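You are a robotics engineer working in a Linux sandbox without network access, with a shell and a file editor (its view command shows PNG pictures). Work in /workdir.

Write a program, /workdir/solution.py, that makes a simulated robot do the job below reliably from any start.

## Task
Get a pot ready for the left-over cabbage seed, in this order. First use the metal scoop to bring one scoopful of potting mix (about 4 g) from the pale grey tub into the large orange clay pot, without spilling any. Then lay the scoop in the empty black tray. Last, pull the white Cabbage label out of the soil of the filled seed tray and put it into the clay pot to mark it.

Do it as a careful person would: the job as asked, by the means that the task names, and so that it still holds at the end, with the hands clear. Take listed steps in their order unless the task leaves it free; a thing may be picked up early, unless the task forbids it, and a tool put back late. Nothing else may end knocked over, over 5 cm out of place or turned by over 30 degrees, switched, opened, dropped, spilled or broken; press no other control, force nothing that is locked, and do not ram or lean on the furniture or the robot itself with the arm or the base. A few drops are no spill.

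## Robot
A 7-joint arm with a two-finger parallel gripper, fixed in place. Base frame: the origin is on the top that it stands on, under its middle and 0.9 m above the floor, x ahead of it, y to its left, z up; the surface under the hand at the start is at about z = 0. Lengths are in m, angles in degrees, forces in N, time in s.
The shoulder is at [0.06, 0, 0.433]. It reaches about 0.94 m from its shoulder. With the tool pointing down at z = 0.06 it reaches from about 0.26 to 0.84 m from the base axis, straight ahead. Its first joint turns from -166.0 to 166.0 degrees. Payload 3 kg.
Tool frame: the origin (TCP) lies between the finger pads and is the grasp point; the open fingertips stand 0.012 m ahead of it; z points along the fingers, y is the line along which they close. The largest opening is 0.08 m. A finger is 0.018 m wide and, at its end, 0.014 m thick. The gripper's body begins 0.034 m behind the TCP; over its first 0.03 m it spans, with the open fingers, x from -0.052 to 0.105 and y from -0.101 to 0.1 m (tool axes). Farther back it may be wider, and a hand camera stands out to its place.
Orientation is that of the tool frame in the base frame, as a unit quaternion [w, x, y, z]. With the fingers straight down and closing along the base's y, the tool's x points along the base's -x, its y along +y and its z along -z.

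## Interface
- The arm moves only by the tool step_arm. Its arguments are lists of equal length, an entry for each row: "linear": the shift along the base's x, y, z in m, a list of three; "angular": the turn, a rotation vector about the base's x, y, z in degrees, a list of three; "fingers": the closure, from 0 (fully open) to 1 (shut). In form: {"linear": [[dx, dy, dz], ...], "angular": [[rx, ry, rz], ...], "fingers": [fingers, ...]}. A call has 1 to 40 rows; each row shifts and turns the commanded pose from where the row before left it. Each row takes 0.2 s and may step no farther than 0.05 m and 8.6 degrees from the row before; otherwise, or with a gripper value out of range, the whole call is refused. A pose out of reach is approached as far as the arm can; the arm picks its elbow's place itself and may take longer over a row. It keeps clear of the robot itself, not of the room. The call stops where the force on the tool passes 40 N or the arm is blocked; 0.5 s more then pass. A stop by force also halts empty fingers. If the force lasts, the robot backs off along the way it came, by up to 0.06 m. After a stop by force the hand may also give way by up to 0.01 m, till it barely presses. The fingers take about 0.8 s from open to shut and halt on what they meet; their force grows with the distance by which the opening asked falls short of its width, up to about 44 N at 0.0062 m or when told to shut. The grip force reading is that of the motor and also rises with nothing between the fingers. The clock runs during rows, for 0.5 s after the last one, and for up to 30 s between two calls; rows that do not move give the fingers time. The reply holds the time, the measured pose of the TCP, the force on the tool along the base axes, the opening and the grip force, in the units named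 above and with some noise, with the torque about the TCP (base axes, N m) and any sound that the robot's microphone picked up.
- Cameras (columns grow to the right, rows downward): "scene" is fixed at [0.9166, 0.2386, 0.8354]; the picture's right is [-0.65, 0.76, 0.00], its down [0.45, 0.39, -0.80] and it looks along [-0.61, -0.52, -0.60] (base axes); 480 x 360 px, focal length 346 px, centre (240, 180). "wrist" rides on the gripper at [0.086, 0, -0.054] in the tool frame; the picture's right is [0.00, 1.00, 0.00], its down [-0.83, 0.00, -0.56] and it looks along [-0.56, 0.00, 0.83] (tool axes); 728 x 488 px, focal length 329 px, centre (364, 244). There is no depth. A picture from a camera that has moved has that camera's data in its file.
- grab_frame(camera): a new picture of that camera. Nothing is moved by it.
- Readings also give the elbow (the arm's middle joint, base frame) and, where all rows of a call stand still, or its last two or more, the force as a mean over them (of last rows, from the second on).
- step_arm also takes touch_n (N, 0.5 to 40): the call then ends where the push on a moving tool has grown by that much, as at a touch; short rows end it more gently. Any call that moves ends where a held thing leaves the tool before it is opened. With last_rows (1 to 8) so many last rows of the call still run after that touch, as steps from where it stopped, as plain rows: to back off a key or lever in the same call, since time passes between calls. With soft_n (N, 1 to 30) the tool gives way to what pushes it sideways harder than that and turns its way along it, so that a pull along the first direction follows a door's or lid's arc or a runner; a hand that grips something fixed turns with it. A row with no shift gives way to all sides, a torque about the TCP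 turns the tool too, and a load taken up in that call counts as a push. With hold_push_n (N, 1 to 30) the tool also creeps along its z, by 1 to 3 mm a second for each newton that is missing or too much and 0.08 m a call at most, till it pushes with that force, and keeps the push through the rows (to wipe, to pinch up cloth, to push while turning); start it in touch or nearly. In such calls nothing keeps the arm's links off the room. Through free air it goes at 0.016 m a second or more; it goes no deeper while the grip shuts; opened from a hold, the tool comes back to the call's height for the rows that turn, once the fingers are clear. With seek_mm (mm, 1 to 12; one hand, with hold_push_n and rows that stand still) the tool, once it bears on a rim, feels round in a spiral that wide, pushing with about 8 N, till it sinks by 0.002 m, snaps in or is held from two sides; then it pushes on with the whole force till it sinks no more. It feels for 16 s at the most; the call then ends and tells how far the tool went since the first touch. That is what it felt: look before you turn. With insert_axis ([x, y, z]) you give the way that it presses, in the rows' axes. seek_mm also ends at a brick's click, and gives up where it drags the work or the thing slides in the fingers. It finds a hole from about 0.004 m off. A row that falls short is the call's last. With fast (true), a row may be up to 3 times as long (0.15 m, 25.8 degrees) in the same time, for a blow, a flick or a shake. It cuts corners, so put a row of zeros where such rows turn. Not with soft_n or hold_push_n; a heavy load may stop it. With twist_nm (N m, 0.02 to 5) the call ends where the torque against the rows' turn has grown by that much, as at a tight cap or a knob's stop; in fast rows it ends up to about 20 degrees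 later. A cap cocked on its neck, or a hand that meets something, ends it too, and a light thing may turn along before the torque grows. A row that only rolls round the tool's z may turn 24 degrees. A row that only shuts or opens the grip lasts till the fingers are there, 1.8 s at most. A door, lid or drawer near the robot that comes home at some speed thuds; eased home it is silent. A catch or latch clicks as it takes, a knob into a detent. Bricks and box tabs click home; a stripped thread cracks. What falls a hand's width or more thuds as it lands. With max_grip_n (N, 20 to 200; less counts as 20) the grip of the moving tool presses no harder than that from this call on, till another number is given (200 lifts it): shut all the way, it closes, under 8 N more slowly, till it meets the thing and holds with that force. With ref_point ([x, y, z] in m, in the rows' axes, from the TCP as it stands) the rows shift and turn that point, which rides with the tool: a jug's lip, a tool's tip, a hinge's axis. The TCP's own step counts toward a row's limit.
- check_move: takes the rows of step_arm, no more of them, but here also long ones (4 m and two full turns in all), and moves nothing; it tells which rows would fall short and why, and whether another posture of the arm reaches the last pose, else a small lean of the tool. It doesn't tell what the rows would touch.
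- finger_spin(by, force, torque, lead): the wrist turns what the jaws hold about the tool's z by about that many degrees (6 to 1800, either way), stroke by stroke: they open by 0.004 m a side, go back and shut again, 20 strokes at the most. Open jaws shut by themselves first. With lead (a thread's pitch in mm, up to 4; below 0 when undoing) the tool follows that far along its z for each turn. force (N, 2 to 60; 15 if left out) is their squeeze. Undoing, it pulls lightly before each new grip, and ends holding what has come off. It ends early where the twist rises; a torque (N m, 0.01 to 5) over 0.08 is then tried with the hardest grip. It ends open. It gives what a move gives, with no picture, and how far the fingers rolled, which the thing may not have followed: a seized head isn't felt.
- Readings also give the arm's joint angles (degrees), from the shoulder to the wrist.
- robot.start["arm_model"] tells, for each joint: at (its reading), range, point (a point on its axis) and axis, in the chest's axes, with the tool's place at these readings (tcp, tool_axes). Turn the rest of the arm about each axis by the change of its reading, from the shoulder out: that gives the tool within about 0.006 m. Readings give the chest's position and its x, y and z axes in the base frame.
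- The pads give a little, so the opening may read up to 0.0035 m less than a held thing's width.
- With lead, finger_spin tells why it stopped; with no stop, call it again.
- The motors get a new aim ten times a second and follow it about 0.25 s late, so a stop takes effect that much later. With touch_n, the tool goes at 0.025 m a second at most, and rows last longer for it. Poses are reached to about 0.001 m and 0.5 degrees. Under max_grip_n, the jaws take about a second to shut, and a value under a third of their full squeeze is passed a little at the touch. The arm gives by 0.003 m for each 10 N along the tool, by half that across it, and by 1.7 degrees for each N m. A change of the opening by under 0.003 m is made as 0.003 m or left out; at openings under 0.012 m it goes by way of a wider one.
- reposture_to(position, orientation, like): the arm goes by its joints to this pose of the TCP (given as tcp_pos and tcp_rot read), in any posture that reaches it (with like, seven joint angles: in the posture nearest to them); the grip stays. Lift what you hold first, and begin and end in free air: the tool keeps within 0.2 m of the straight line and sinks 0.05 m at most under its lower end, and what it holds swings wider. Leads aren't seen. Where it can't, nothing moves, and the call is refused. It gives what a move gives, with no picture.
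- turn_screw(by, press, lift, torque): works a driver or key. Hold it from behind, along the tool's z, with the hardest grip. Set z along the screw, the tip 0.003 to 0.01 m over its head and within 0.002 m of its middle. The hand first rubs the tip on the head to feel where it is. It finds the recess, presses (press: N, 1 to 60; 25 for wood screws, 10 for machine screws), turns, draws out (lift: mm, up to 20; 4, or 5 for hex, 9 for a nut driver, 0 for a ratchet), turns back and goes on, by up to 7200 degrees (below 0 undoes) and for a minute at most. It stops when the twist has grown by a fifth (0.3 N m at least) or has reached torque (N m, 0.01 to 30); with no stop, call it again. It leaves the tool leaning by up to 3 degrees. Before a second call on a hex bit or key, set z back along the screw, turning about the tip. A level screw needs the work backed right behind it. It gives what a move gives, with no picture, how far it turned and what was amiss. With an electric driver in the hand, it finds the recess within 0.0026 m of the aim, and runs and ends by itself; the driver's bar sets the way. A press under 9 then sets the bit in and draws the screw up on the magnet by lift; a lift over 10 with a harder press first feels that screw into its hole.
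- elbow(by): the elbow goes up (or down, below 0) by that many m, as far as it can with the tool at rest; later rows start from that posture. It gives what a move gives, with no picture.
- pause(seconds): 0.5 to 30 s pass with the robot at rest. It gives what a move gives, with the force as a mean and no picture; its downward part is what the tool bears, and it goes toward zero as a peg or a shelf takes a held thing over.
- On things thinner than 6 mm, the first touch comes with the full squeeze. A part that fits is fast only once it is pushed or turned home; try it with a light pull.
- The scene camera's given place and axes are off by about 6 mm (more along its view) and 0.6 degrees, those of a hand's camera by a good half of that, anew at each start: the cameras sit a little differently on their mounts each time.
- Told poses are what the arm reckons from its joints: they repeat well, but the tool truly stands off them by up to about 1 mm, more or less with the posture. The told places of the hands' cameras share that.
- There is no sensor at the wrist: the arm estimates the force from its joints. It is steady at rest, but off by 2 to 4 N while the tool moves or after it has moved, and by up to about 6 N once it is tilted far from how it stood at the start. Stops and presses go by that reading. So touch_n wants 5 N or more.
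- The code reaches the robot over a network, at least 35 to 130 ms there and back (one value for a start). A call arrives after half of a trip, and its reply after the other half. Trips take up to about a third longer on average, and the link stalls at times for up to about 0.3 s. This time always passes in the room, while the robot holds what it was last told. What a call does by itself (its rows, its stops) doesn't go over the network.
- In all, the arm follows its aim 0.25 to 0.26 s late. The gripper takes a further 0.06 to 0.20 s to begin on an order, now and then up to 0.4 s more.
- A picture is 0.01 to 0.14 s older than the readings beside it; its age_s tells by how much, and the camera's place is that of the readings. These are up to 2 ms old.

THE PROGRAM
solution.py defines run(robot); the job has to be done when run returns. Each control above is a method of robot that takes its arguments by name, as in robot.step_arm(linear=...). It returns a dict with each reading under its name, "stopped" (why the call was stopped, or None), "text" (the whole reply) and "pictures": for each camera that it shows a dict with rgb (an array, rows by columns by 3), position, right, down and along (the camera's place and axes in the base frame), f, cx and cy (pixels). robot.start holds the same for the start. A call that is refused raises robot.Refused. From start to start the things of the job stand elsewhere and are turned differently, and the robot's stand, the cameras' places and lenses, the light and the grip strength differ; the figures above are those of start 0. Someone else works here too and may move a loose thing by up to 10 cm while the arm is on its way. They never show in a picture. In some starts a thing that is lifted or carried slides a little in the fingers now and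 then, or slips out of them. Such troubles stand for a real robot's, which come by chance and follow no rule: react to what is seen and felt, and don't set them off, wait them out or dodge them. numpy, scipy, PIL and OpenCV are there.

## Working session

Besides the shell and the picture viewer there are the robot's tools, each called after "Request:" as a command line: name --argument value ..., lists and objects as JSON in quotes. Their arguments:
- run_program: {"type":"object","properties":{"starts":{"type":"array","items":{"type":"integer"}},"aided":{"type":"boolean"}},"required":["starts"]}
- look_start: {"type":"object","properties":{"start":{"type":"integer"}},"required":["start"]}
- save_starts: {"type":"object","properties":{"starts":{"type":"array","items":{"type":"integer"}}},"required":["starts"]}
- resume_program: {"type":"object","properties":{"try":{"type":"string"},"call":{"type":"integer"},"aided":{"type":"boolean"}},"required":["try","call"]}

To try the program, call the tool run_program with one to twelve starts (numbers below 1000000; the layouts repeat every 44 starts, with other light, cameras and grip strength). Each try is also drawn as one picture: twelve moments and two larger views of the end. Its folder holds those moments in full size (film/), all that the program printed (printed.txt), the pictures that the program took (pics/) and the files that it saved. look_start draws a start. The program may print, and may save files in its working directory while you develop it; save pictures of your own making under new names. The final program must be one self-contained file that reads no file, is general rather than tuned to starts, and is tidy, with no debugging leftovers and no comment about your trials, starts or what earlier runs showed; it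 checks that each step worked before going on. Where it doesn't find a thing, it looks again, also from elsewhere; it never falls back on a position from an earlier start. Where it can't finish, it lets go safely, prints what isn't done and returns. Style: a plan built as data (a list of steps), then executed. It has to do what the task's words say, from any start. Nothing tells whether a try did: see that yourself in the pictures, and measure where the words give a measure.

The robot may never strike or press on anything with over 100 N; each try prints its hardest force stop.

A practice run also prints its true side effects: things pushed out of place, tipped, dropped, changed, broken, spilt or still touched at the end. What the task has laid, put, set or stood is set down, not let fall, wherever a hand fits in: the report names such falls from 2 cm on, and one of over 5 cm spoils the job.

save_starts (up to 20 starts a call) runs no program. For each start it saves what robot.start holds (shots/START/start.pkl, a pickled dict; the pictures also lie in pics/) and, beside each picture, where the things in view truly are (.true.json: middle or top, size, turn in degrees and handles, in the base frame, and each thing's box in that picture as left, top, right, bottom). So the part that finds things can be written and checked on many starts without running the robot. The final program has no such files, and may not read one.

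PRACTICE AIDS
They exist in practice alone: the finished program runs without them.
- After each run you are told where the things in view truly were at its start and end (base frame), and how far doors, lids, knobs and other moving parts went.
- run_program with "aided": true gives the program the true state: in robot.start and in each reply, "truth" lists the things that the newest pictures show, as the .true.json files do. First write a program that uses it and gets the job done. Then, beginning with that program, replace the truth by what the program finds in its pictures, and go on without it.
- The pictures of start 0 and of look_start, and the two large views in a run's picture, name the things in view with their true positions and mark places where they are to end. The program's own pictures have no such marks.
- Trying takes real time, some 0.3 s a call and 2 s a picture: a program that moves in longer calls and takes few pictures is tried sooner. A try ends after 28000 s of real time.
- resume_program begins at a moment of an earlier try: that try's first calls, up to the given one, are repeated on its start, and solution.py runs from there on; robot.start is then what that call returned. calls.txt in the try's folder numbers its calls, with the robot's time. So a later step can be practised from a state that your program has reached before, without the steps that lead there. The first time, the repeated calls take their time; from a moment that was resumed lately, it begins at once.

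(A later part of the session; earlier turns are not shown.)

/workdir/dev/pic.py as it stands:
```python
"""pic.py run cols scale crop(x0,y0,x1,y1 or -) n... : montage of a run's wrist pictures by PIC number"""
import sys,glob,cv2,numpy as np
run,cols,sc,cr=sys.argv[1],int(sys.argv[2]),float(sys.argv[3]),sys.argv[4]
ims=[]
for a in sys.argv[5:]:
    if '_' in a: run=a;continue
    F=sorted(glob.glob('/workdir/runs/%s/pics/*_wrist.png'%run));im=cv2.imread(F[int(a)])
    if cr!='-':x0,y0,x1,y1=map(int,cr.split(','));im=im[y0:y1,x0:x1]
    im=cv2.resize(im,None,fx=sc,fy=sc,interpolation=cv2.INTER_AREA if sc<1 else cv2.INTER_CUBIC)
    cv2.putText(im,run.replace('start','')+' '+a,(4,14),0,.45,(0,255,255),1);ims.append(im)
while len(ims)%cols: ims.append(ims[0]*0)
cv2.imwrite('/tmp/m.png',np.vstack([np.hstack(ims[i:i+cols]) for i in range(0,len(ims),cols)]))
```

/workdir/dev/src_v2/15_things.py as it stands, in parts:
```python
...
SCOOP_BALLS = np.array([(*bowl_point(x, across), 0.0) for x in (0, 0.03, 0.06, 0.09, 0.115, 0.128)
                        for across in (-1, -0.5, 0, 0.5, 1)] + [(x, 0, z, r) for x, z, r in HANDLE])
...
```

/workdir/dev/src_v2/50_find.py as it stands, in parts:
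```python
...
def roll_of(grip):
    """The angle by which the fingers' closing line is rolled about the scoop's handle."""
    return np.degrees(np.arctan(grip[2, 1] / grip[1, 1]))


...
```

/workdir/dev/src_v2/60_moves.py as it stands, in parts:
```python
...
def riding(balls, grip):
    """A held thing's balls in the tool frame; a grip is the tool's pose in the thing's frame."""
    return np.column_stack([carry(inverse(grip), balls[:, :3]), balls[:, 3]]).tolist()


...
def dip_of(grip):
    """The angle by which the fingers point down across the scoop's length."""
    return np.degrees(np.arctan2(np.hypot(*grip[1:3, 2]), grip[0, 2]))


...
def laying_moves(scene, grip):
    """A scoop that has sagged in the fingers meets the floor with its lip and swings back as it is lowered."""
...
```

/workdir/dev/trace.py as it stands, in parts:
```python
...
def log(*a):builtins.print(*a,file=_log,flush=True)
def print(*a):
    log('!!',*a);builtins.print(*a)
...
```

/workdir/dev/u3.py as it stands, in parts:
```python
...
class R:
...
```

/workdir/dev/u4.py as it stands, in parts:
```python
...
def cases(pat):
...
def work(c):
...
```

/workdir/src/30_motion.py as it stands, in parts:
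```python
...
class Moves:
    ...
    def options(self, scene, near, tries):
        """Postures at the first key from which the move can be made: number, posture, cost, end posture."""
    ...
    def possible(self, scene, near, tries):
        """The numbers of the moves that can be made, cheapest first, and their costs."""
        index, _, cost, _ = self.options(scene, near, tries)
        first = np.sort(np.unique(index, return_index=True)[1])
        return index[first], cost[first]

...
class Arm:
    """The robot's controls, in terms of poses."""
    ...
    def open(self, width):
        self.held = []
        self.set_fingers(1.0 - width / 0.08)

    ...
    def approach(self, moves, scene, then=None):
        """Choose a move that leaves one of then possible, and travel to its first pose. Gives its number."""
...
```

View /tmp/m.png

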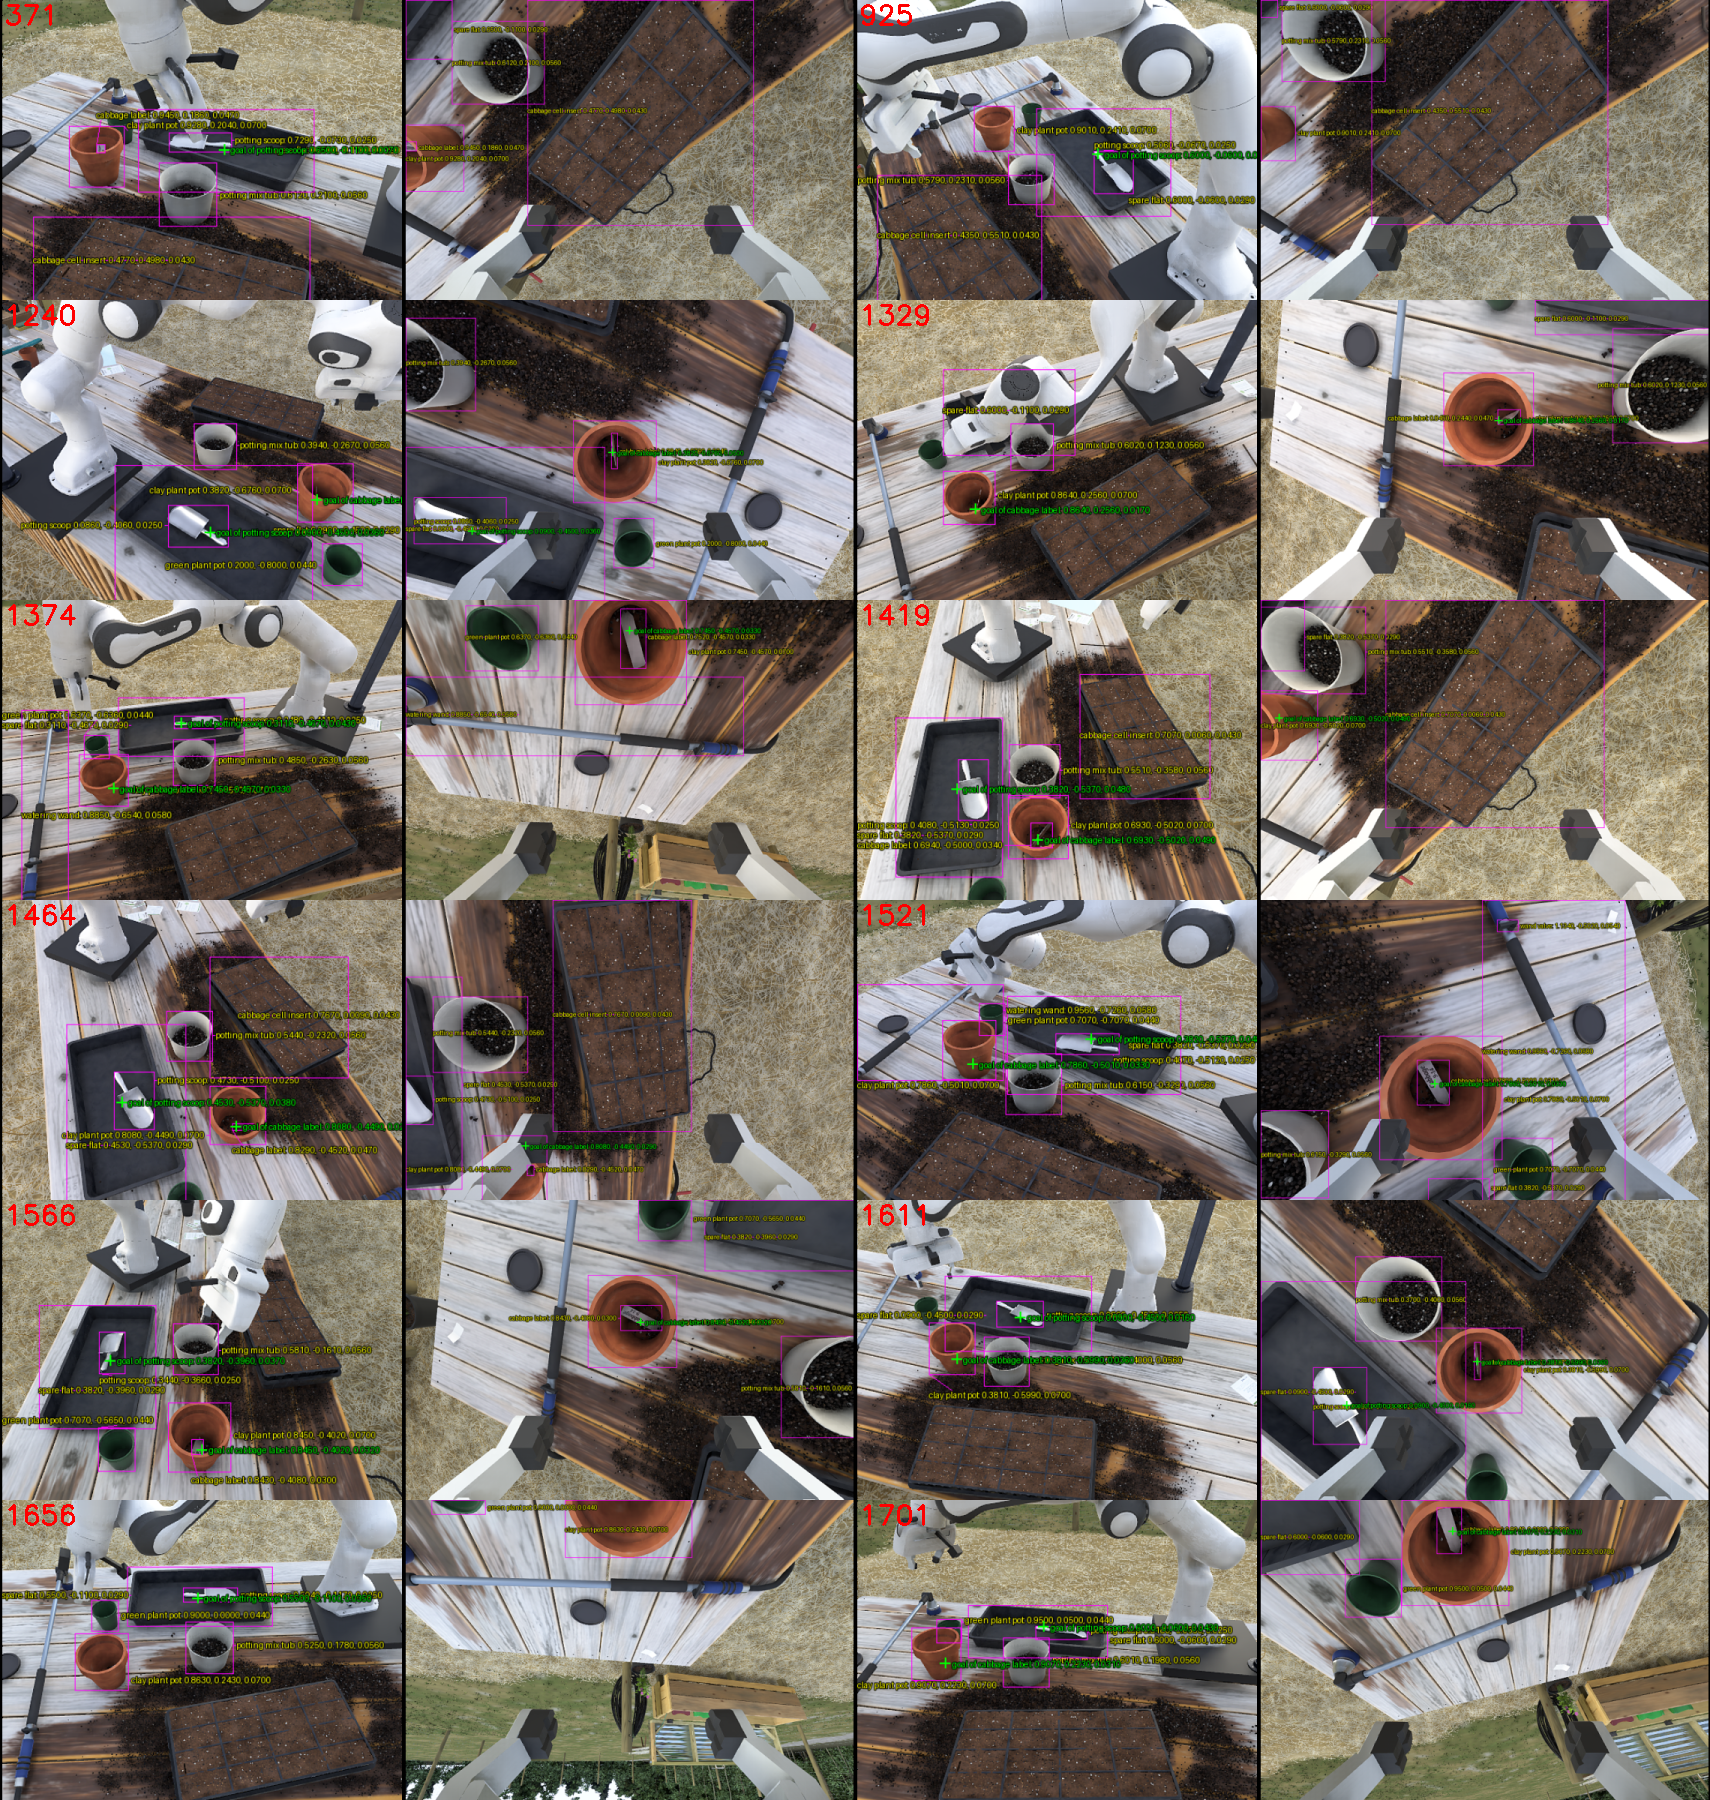

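```bash
cd /workdir && tail -22 runs/039_start1656/log.txt | cut -c1-140; n=$(ls runs/039_start1656/pics/*_wrist.png | wc -l); echo $n; python3 dev/pic.py 039_start1656 3 0.75 - $((n-3)) $((n-2)) $((n-1)); grep -c 'label shows False' runs/03[5-9]*/log.txt | grep -v ':0'
```

```text
   t 333.0 [0.6129, 0.5809, 0.2125] [19.9, 75.1, 54.4, 51.1, -46.4, 67.7, -43.9] F [-0.5, -0.3, -1.3] w 0.0011  
## put_label_in_pot  t 333.0 lip 0.0266
   t 338.8 [0.8475, 0.2398, 0.2893] [-8.9, 56.3, 39.1, 71.8, -49.8, 41.9, 31.3] F [0.2, 1.0, 0.1] w 0.0011  
   t 340.1 [0.8479, 0.2408, 0.289] [-8.8, 56.4, 39.0, 71.6, -49.8, 41.9, 31.2] F [0.5, 0.9, 0.7] w 0.0011  
PIC 57
 fitted pot [0.8621 0.2417 0.0000 y0.0 p-0.0 r0.0] e0.97 t0.97 s0.74 moved 1.2
   t 344.4 [0.8478, 0.2396, 0.1993] [-5.5, 63.6, 33.0, 69.7, -52.7, 34.4, 34.8] F [0.4, 1.2, 1.5] w 0.0011  
   t 345.5 [0.8478, 0.2395, 0.1995] [-5.5, 63.6, 33.0, 69.7, -52.7, 34.4, 34.8] F [0.4, 1.3, 1.5] w 0.0011  
PIC 58
 fitted pot [0.8627 0.2421 0.0000 y0.0 p-0.0 r0.0] e0.74 t0.98 s1.00 moved 0.7
   t 348.7 [0.8477, 0.2391, 0.1397] [-4.3, 70.8, 31.9, 65.2, -55.7, 31.4, 35.4] F [0.7, 2.3, 2.4] w 0.0011  
   t 351.3 [0.8482, 0.2393, 0.12] [-3.3, 73.4, 31.0, 62.8, -55.6, 30.5, 35.2] F [1.6, 2.3, 0.0] w 0.0011  
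   t 352.3 [0.8481, 0.2392, 0.1199] [-3.3, 73.4, 30.9, 62.9, -55.6, 30.5, 35.2] F [1.5, 2.1, -0.1] w 0.0143  
   t 354.7 [0.8475, 0.2394, 0.2894] [-9.0, 55.9, 38.6, 72.4, -49.5, 40.8, 31.8] F [0.9, 1.3, 0.3] w 0.0143  
   t 356.1 [0.8477, 0.2394, 0.2894] [-9.0, 55.9, 38.6, 72.4, -49.6, 40.7, 31.8] F [0.9, 1.3, 0.3] w 0.0799  
   t 357.2 [0.8477, 0.2394, 0.2894] [-9.0, 55.9, 38.6, 72.4, -49.6, 40.7, 31.8] F [1.0, 1.4, 0.4] w 0.0799  
PIC 59
 label shows True
## restore_seed_tray  t 357.2 lip 0.0266
## move_clear  t 357.2 lip 0.0266
   t 359.2 [0.8475, 0.2393, 0.4092] [-10.5, 49.2, 44.5, 68.1, -44.4, 52.0, 26.9] F [1.3, 0.2, -1.3] w 0.0799  
!! Done.
60
runs/036_start191/log.txt:1
runs/036_start326/log.txt:1
runs/036_start506/log.txt:1
runs/036_start596/log.txt:1
runs/037_start1060/log.txt:1
runs/037_start1195/log.txt:1
runs/037_start880/log.txt:1
runs/039_start1329/log.txt:1
runs/039_start1566/log.txt:1
runs/039_start371/log.txt:1
runs/039_start925/log.txt:1
```

View /tmp/m.png

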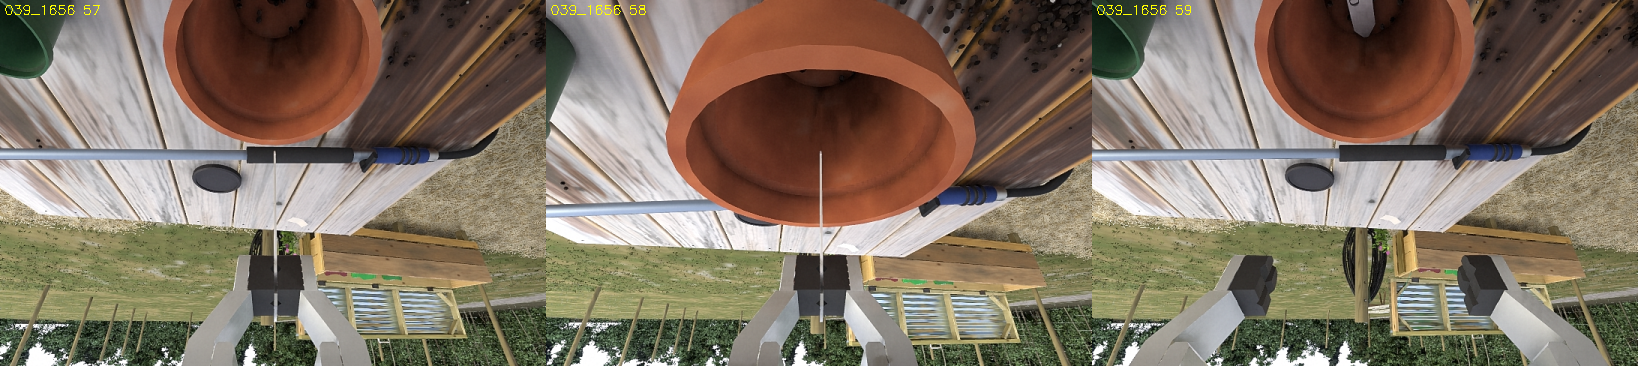

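```bash
cd /workdir && cat > dev/u7.py <<'E'
exec(open('/workdir/dev/u4.py').read().split("def work(c)")[0])
C=[c for p in('runs/039_start1464/log.txt','runs/024_start25/log.txt') for c in cases(p) if c[1]=='lay_scoop']
for run,n,last,tt,J,w,grip,scene in C:
    m=laying_moves(scene,grip);ix,c=m.possible(scene,np.array(J),900)
    print(run,tt,J,'dip %.1f roll %.1f'%(dip_of(grip),roll_of(grip)),len(m.prices),len(ix),c[:5].round(2))
    index,goals,cost,after=m.options(scene,np.array(J),900);print(goals[:4].round())
    out=[]
    for seed in range(6):
        r=R(J,w);a=Arm(r);a.held=riding(SCOOP_BALLS,grip);a.chance=np.random.default_rng(seed);t=time.time()
        try:a.approach(m,scene);P=np.array(r.trace)[:,:3,3];out.append('%d/%.2f/%.1fs'%(len(P),P[:,2].max(),time.time()-t))
        except Unreachable:out.append('none')
    print(out)
E
OMP_NUM_THREADS=1 python3 dev/u7.py; SRC=/workdir/dev/src_v2 OMP_NUM_THREADS=1 python3 dev/u7.py | grep "\['"
```

```text
039_start1464 442.4 (-98.2, 88.6, 68.1, 90.8, 4.6, 21.3, 78.6) dip 26.6 roll 0.9 174 4 [1.17 1.2  1.22 1.25]
[[-75.  40.  22. 107. 137.  22.  13.]
 [-64.  33.   9. 118. 139.  30.  18.]
 [-86.  45.  34. 105. 140.  17.   3.]
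 [-42.  38. -13. 111. 137.  35.  33.]]
['51/0.51/2.3s', '68/0.71/2.0s', 'none', '54/0.62/2.9s', '58/0.45/1.9s', '58/0.70/2.8s']
039_start1464 492.6 (-133.2, 42.1, 34.6, 123.6, -4.7, 76.5, 17.3) dip 26.6 roll 0.9 174 4 [1.17 1.2  1.22 1.25]
[[-75.  40.  22. 107. 137.  22.  13.]
 [-64.  33.   9. 118. 139.  30.  18.]
 [-86.  45.  34. 105. 140.  17.   3.]
 [-42.  38. -13. 111. 137.  35.  33.]]
['22/0.24/0.6s', '30/0.28/0.6s', '17/0.21/0.9s', '26/0.25/0.6s', '30/0.22/0.6s', '24/0.20/0.6s']
024_start25 723.3 (-99.6, 87.9, 66.9, 87.2, 19.8, 25.0, 67.2) dip 22.0 roll 0.2 174 8 [1.05 1.06 1.07 1.08 1.21]
[[-80.  35.  20. 116. 128.  28.  19.]
 [-73.  29.  10. 125. 130.  35.  20.]
 [-95.  40.  36. 114. 129.  20.   9.]
 [-72.  25.   7. 132. 131.  39.  18.]]
['32/0.52/1.5s', '78/0.73/2.0s', '91/0.38/2.0s', 'none', '47/0.50/1.5s', '54/0.52/2.0s']
['74/0.68/0.7s', '51/0.74/0.9s', '72/0.85/0.8s', '113/1.37/2.0s', '92/1.16/0.9s', '83/0.68/0.7s']
['26/0.41/0.6s', '33/0.30/0.6s', '33/0.39/0.6s', '26/0.25/0.6s', '30/0.22/0.6s', '39/0.37/0.6s']
['32/0.50/0.6s', '38/0.47/0.7s', '103/1.19/1.5s', '46/0.55/1.2s', '42/0.54/0.5s', '100/1.19/1.1s']
```

Request:
run_program --starts '[2010,2055,2100,2145,2190,2235,2280,2325,2370,2415,2460,2505]'

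```text
start 2010: the program ran to its end; ended at 430 s after 292 calls; force stops 0; side effects: none; picture: runs/040_start2010/film.png
truly, at the start (base frame, m): potting scoop middle [0.341, 0.233, 0.021], turned -121.0 degrees; potting mix tub middle [0.573, 0.196, 0.056], turned -16.0 degrees; clay plant pot middle [0.91, 0.234, 0.07], turned -154.0 degrees; spare flat middle [0.6, -0.06, 0.029], turned 0.0 degrees; cabbage label middle [0.662, 0.635, 0.09], turned 9.0 degrees
truly, at the end (base frame, m): potting scoop middle [0.496, -0.067, 0.025], turned 0.0 degrees; potting mix tub middle [0.573, 0.196, 0.056], turned -16.0 degrees; clay plant pot middle [0.91, 0.234, 0.07], turned -154.0 degrees; spare flat middle [0.6, -0.06, 0.029], turned 0.0 degrees; green plant pot middle [0.95, 0.05, 0.044], turned 0.0 degrees; watering wand middle [1.139, 0.213, 0.058], turned 0.0 degrees
truly, parts that move: wand valve turns from 0 (shut) to 90 (open) degrees: -0 at the start, -0 to -0 on the way, -0 at the end
(w 4.2 h 27) pull_label: the label is wedged in the soil
put_label_in_pot: the arm fell short of its aim
bring_label_into_reach: the seed tray is not to be seen
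survey: not found: seed tray
survey: not found: seed tray
survey: not found: seed tray
Not done: things found, label within reach, label in hand, label in the pot, seed tray in its place, hand clear

start 2055: the program ran to its end; ended at 704 s after 486 calls; force stops 0; side effects: none; picture: runs/040_start2055/film.png
truly, at the start (base frame, m): potting scoop middle [0.295, 0.047, 0.021], turned 135.0 degrees; potting mix tub middle [0.547, -0.328, 0.056], turned -85.0 degrees; clay plant pot middle [0.744, -0.488, 0.07], turned -105.0 degrees; spare flat middle [0.382, -0.537, 0.029], turned -45.0 degrees; cabbage label middle [0.917, -0.089, 0.09], turned -36.0 degrees; cabbage cell insert middle [0.698, 0.012, 0.043], turned -36.0 degrees; cabbage seed tray middle [0.698, 0.012, 0.029], turned -36.0 degrees
truly, at the end (base frame, m): potting scoop middle [0.461, -0.576, 0.025], turned 150.0 degrees; potting mix tub middle [0.547, -0.328, 0.056], turned -85.0 degrees; clay plant pot middle [0.744, -0.488, 0.07], turned -105.0 degrees; spare flat middle [0.382, -0.537, 0.029], turned -45.0 degrees; cabbage label middle [0.745, -0.484, 0.035], turned 26.0 degrees; green plant pot middle [0.707, -0.707, 0.044], turned -45.0 degrees
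bring_scoop_into_reach: it slipped out of the fingers
(w 7.1 h 27) (w 2.4 h 30) (w 0.6 h 28) (w 2.9 h 25) (w 2.5 h 24) fill_scoop: the scoop has shifted in the fingers
fill_scoop: it slipped out of the fingers
(w 4.7 h 23) Done.

start 2100: the program ran to its end; ended at 232 s after 166 calls; force stops 0; side effects: none; picture: runs/040_start2100/film.png
truly, at the start (base frame, m): potting scoop middle [0.301, 0.162, 0.021], turned -10.0 degrees; potting mix tub middle [0.557, 0.223, 0.056], turned 155.0 degrees; clay plant pot middle [0.826, 0.248, 0.07], turned -107.0 degrees; spare flat middle [0.6, -0.06, 0.029], turned 0.0 degrees; cabbage label middle [0.662, 0.635, 0.09], turned 9.0 degrees; cabbage cell insert middle [0.435, 0.552, 0.043], turned 9.0 degrees
truly, at the end (base frame, m): potting scoop middle [0.514, -0.065, 0.025], turned 0.0 degrees; potting mix tub middle [0.557, 0.223, 0.056], turned 155.0 degrees; clay plant pot middle [0.826, 0.248, 0.07], turned -107.0 degrees; spare flat middle [0.6, -0.06, 0.029], turned 0.0 degrees; cabbage label middle [0.822, 0.25, 0.029], turned 105.0 degrees; green plant pot middle [0.95, 0.05, 0.044], turned 0.0 degrees
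truly, parts that move: wand valve turns from 0 (shut) to 90 (open) degrees: -0 at the start, -0 to -0 on the way, -0 at the end
(w 3.7 h 27) Done.

start 2145: the program ran to its end; ended at 493 s after 362 calls; force stops 0; side effects: none; picture: runs/040_start2145/film.png
truly, at the start (base frame, m): potting scoop middle [0.279, 0.222, 0.021], turned -149.0 degrees; potting mix tub middle [0.53, 0.219, 0.056], turned -6.0 degrees; clay plant pot middle [0.827, 0.173, 0.07], turned -122.0 degrees; spare flat middle [0.55, -0.11, 0.029], turned 0.0 degrees; cabbage label middle [0.612, 0.585, 0.09], turned 9.0 degrees
truly, at the end (base frame, m): potting scoop middle [0.503, -0.109, 0.025], turned 0.0 degrees; potting mix tub middle [0.53, 0.219, 0.056], turned -6.0 degrees; clay plant pot middle [0.827, 0.173, 0.07], turned -122.0 degrees; spare flat middle [0.55, -0.11, 0.029], turned 0.0 degrees; cabbage label middle [0.829, 0.175, 0.034], turned 86.0 degrees; green plant pot middle [0.9, 0.0, 0.044], turned 0.0 degrees; watering wand middle [1.089, 0.163, 0.058], turned 0.0 degrees
truly, parts that move: wand valve turns from 0 (shut) to 90 (open) degrees: -0 at the start, -0 to -0 on the way, -0 at the end
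bring_scoop_into_reach: the scoop was not where it had been
(w 6.0 h 27) (w 6.1 h 29) (w 3.1 h 31) (w 1.5 h 30) (w 4.1 h 27) Done.

start 2190: the program ran to its end; ended at 389 s after 287 calls; force stops 0; side effects: none; picture: runs/040_start2190/film.png
truly, at the start (base frame, m): potting scoop middle [0.124, -0.232, 0.021], turned -179.0 degrees; potting mix tub middle [0.227, -0.458, 0.056], turned 174.0 degrees; clay plant pot middle [0.275, -0.673, 0.07], turned 113.0 degrees; spare flat middle [-0.01, -0.55, 0.029], turned -90.0 degrees; cabbage label middle [0.685, -0.612, 0.09], turned -81.0 degrees
truly, at the end (base frame, m): potting scoop middle [-0.009, -0.45, 0.025], turned -90.0 degrees; potting mix tub middle [0.227, -0.458, 0.056], turned 174.0 degrees; clay plant pot middle [0.275, -0.673, 0.07], turned 113.0 degrees; spare flat middle [-0.01, -0.55, 0.029], turned -90.0 degrees; cabbage label middle [0.281, -0.671, 0.03], turned -36.0 degrees; cabbage cell insert middle [0.601, -0.384, 0.043], turned -81.0 degrees
(w 3.8 h 27) pull_label: the label is wedged in the soil
Done.

start 2235: the program ran to its end; ended at 584 s after 422 calls; force stops 0; side effects: none; picture: runs/040_start2235/film.png
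truly, at the start (base frame, m): potting scoop middle [0.293, 0.156, 0.021], turned -89.0 degrees; potting mix tub middle [0.539, 0.171, 0.056], turned -169.0 degrees; clay plant pot middle [0.77, 0.173, 0.07], turned 150.0 degrees; spare flat middle [0.55, -0.11, 0.029], turned 0.0 degrees; cabbage label middle [0.612, 0.585, 0.09], turned 9.0 degrees; cabbage cell insert middle [0.385, 0.502, 0.043], turned 9.0 degrees; cabbage seed tray middle [0.385, 0.502, 0.029], turned 9.0 degrees
truly, at the end (base frame, m): potting scoop middle [0.508, -0.116, 0.025], turned 0.0 degrees; potting mix tub middle [0.539, 0.171, 0.056], turned -169.0 degrees; clay plant pot middle [0.77, 0.173, 0.07], turned 150.0 degrees; spare flat middle [0.55, -0.11, 0.029], turned 0.0 degrees; cabbage label middle [0.788, 0.161, 0.047], turned -33.0 degrees; green plant pot middle [0.9, 0.0, 0.044], turned 0.0 degrees
truly, parts that move: wand valve turns from 0 (shut) to 90 (open) degrees: -0 at the start, -0 to -0 on the way, -0 at the end
(w 5.1 h 27) (w 1.7 h 28) (w 3.3 h 26) (w 3.5 h 25) (w 2.1 h 24) (w 3.9 h 23) lay_scoop: the way to the tray has changed
lay_scoop: the way to the tray has changed
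Done.

start 2280: the program ran to its end; ended at 312 s after 228 calls; force stops 0; side effects: none; picture: runs/040_start2280/film.png
truly, at the start (base frame, m): potting scoop middle [0.239, 0.071, 0.021], turned -74.0 degrees; potting mix tub middle [0.587, -0.168, 0.056], turned -43.0 degrees; clay plant pot middle [0.749, -0.375, 0.07], turned -124.0 degrees; spare flat middle [0.382, -0.396, 0.029], turned -45.0 degrees; cabbage label middle [0.917, 0.053, 0.09], turned -36.0 degrees
truly, at the end (base frame, m): potting scoop middle [0.343, -0.316, 0.025], turned -59.0 degrees; potting mix tub middle [0.587, -0.168, 0.056], turned -43.0 degrees; clay plant pot middle [0.749, -0.375, 0.07], turned -124.0 degrees; spare flat middle [0.382, -0.396, 0.029], turned -45.0 degrees; cabbage label middle [0.75, -0.374, 0.035], turned 71.0 degrees; green plant pot middle [0.707, -0.565, 0.044], turned -45.0 degrees
truly, parts that move: wand valve turns from 0 (shut) to 90 (open) degrees: -0 at the start, -0 to -0 on the way, -0 at the end
(w 3.5 h 27) (w 7.1 h 26) (w 3.7 h 29) Done.

start 2325: the program ran to its end; ended at 286 s after 215 calls; force stops 0; side effects: none; picture: runs/040_start2325/film.png
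truly, at the start (base frame, m): potting scoop middle [0.295, 0.096, 0.021], turned -26.0 degrees; potting mix tub middle [0.4, -0.145, 0.056], turned 40.0 degrees; clay plant pot middle [0.728, -0.364, 0.07], turned 62.0 degrees; spare flat middle [0.347, -0.431, 0.029], turned -45.0 degrees; cabbage label middle [0.882, 0.017, 0.09], turned -36.0 degrees; cabbage cell insert middle [0.663, 0.118, 0.043], turned -36.0 degrees
truly, at the end (base frame, m): potting scoop middle [0.31, -0.4, 0.025], turned -45.0 degrees; potting mix tub middle [0.396, -0.144, 0.056], turned 39.0 degrees; clay plant pot middle [0.728, -0.364, 0.07], turned 62.0 degrees; spare flat middle [0.347, -0.431, 0.029], turned -45.0 degrees; cabbage label middle [0.728, -0.362, 0.037], turned 88.0 degrees; green plant pot middle [0.672, -0.601, 0.044], turned -45.0 degrees
bring_scoop_into_reach: the scoop was not where it had been
(w 4.5 h 27) Done.

start 2370: the program ran to its end; ended at 226 s after 165 calls; force stops 0; side effects: none; picture: runs/040_start2370/film.png
truly, at the start (base frame, m): potting scoop middle [0.344, 0.125, 0.021], turned 32.0 degrees; potting mix tub middle [0.509, -0.087, 0.056], turned -44.0 degrees; clay plant pot middle [0.757, -0.295, 0.07], turned -81.0 degrees; spare flat middle [0.382, -0.325, 0.029], turned -45.0 degrees; cabbage label middle [0.917, 0.123, 0.09], turned -36.0 degrees; cabbage cell insert middle [0.698, 0.224, 0.043], turned -36.0 degrees; cabbage seed tray middle [0.698, 0.224, 0.029], turned -36.0 degrees
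truly, at the end (base frame, m): potting scoop middle [0.374, -0.324, 0.025], turned -45.0 degrees; potting mix tub middle [0.509, -0.088, 0.056], turned -44.0 degrees; clay plant pot middle [0.757, -0.295, 0.07], turned -81.0 degrees; spare flat middle [0.382, -0.325, 0.029], turned -45.0 degrees; cabbage label middle [0.756, -0.293, 0.035], turned 93.0 degrees; green plant pot middle [0.707, -0.495, 0.044], turned -45.0 degrees
truly, parts that move: wand valve turns from 0 (shut) to 90 (open) degrees: -0 at the start, -0 to -0 on the way, -0 at the end
(w 3.7 h 27) Done.

start 2415: the program ran to its end; ended at 491 s after 336 calls; force stops 0; side effects: none; picture: runs/040_start2415/film.png
truly, at the start (base frame, m): potting scoop middle [0.3, 0.245, 0.021], turned 100.0 degrees; potting mix tub middle [0.474, 0.202, 0.056], turned 119.0 degrees; clay plant pot middle [0.787, 0.22, 0.07], turned -60.0 degrees; spare flat middle [0.5, -0.06, 0.029], turned 0.0 degrees; cabbage label middle [0.562, 0.635, 0.09], turned 9.0 degrees
truly, at the end (base frame, m): potting scoop middle [0.46, -0.066, 0.025], turned 0.0 degrees; potting mix tub middle [0.474, 0.202, 0.056], turned 119.0 degrees; clay plant pot middle [0.787, 0.22, 0.07], turned -60.0 degrees; spare flat middle [0.5, -0.06, 0.029], turned 0.0 degrees; cabbage label middle [0.792, 0.219, 0.051], turned -7.0 degrees; green plant pot middle [0.85, 0.05, 0.044], turned 0.0 degrees; watering wand middle [1.039, 0.213, 0.058], turned 0.0 degrees
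truly, parts that move: wand valve turns from 0 (shut) to 90 (open) degrees: -0 at the start, -0 to -0 on the way, -0 at the end
(w 3.3 h 27) (w 3.3 h 26) (w 2.1 h 26) (w 3.4 h 24) (w 4.4 h 23) Done.

start 2460: the program ran to its end; ended at 270 s after 194 calls; force stops 0; side effects: none; picture: runs/040_start2460/film.png
truly, at the start (base frame, m): potting scoop middle [0.358, 0.002, 0.021], turned -109.0 degrees; potting mix tub middle [0.378, -0.467, 0.056], turned 24.0 degrees; clay plant pot middle [0.452, -0.76, 0.07], turned -113.0 degrees; spare flat middle [0.09, -0.45, 0.029], turned -90.0 degrees; cabbage label middle [0.785, -0.512, 0.09], turned -81.0 degrees
truly, at the end (base frame, m): potting scoop middle [0.089, -0.404, 0.025], turned -90.0 degrees; potting mix tub middle [0.378, -0.467, 0.056], turned 24.0 degrees; clay plant pot middle [0.452, -0.76, 0.07], turned -113.0 degrees; spare flat middle [0.09, -0.45, 0.029], turned -90.0 degrees; cabbage label middle [0.454, -0.759, 0.037], turned -9.0 degrees; wand valve middle [0.647, -0.957, 0.054], turned to -0.0 degrees (shut 0.0, open 90.0); green plant pot middle [0.2, -0.8, 0.044], turned -90.0 degrees; watering wand middle [0.362, -0.989, 0.058], turned -90.0 degrees
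truly, parts that move: wand valve turns from 0 (shut) to 90 (open) degrees: -0 at the start, -0 to -0 on the way, -0 at the end
(w 5.1 h 27) (w 4.5 h 28) Done.

start 2505: the program ran to its end; ended at 275 s after 198 calls; force stops 0; side effects: none; picture: runs/040_start2505/film.png
truly, at the start (base frame, m): potting scoop middle [0.25, 0.13, 0.021], turned -172.0 degrees; potting mix tub middle [0.454, -0.002, 0.056], turned -1.0 degrees; clay plant pot middle [0.724, -0.244, 0.07], turned -69.0 degrees; spare flat middle [0.382, -0.325, 0.029], turned -45.0 degrees; cabbage label middle [0.917, 0.123, 0.09], turned -36.0 degrees
truly, at the end (base frame, m): potting scoop middle [0.343, -0.294, 0.025], turned -46.0 degrees; potting mix tub middle [0.454, -0.002, 0.056], turned -1.0 degrees; clay plant pot middle [0.724, -0.244, 0.07], turned -69.0 degrees; spare flat middle [0.382, -0.325, 0.029], turned -45.0 degrees; cabbage label middle [0.726, -0.243, 0.034], turned 9.0 degrees
truly, parts that move: wand valve turns from 0 (shut) to 90 (open) degrees: -0 at the start, -0 to -0 on the way, -0 at the end
bring_scoop_into_reach: the scoop was not where it had been
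(w 4.0 h 27) Done.
```

```bash
cd /workdir && ls && wc -l src/*.py && cat runs/040_start2010/printed.txt | tail -40
```

```text
build.sh
dev
log.txt
pics
runs
sheet.py
shots
solution.py
src
start0
tab.py
z.py
   86 src/10_geom.py
   41 src/15_things.py
  143 src/20_arm.py
  264 src/30_motion.py
   88 src/40_views.py
  280 src/50_find.py
  226 src/60_moves.py
  481 src/70_job.py
 1609 total
(w 4.2 h 27) pull_label: the label is wedged in the soil
put_label_in_pot: the arm fell short of its aim
bring_label_into_reach: the seed tray is not to be seen
survey: not found: seed tray
survey: not found: seed tray
survey: not found: seed tray
Not done: things found, label within reach, label in hand, label in the pot, seed tray in its place, hand clear
```

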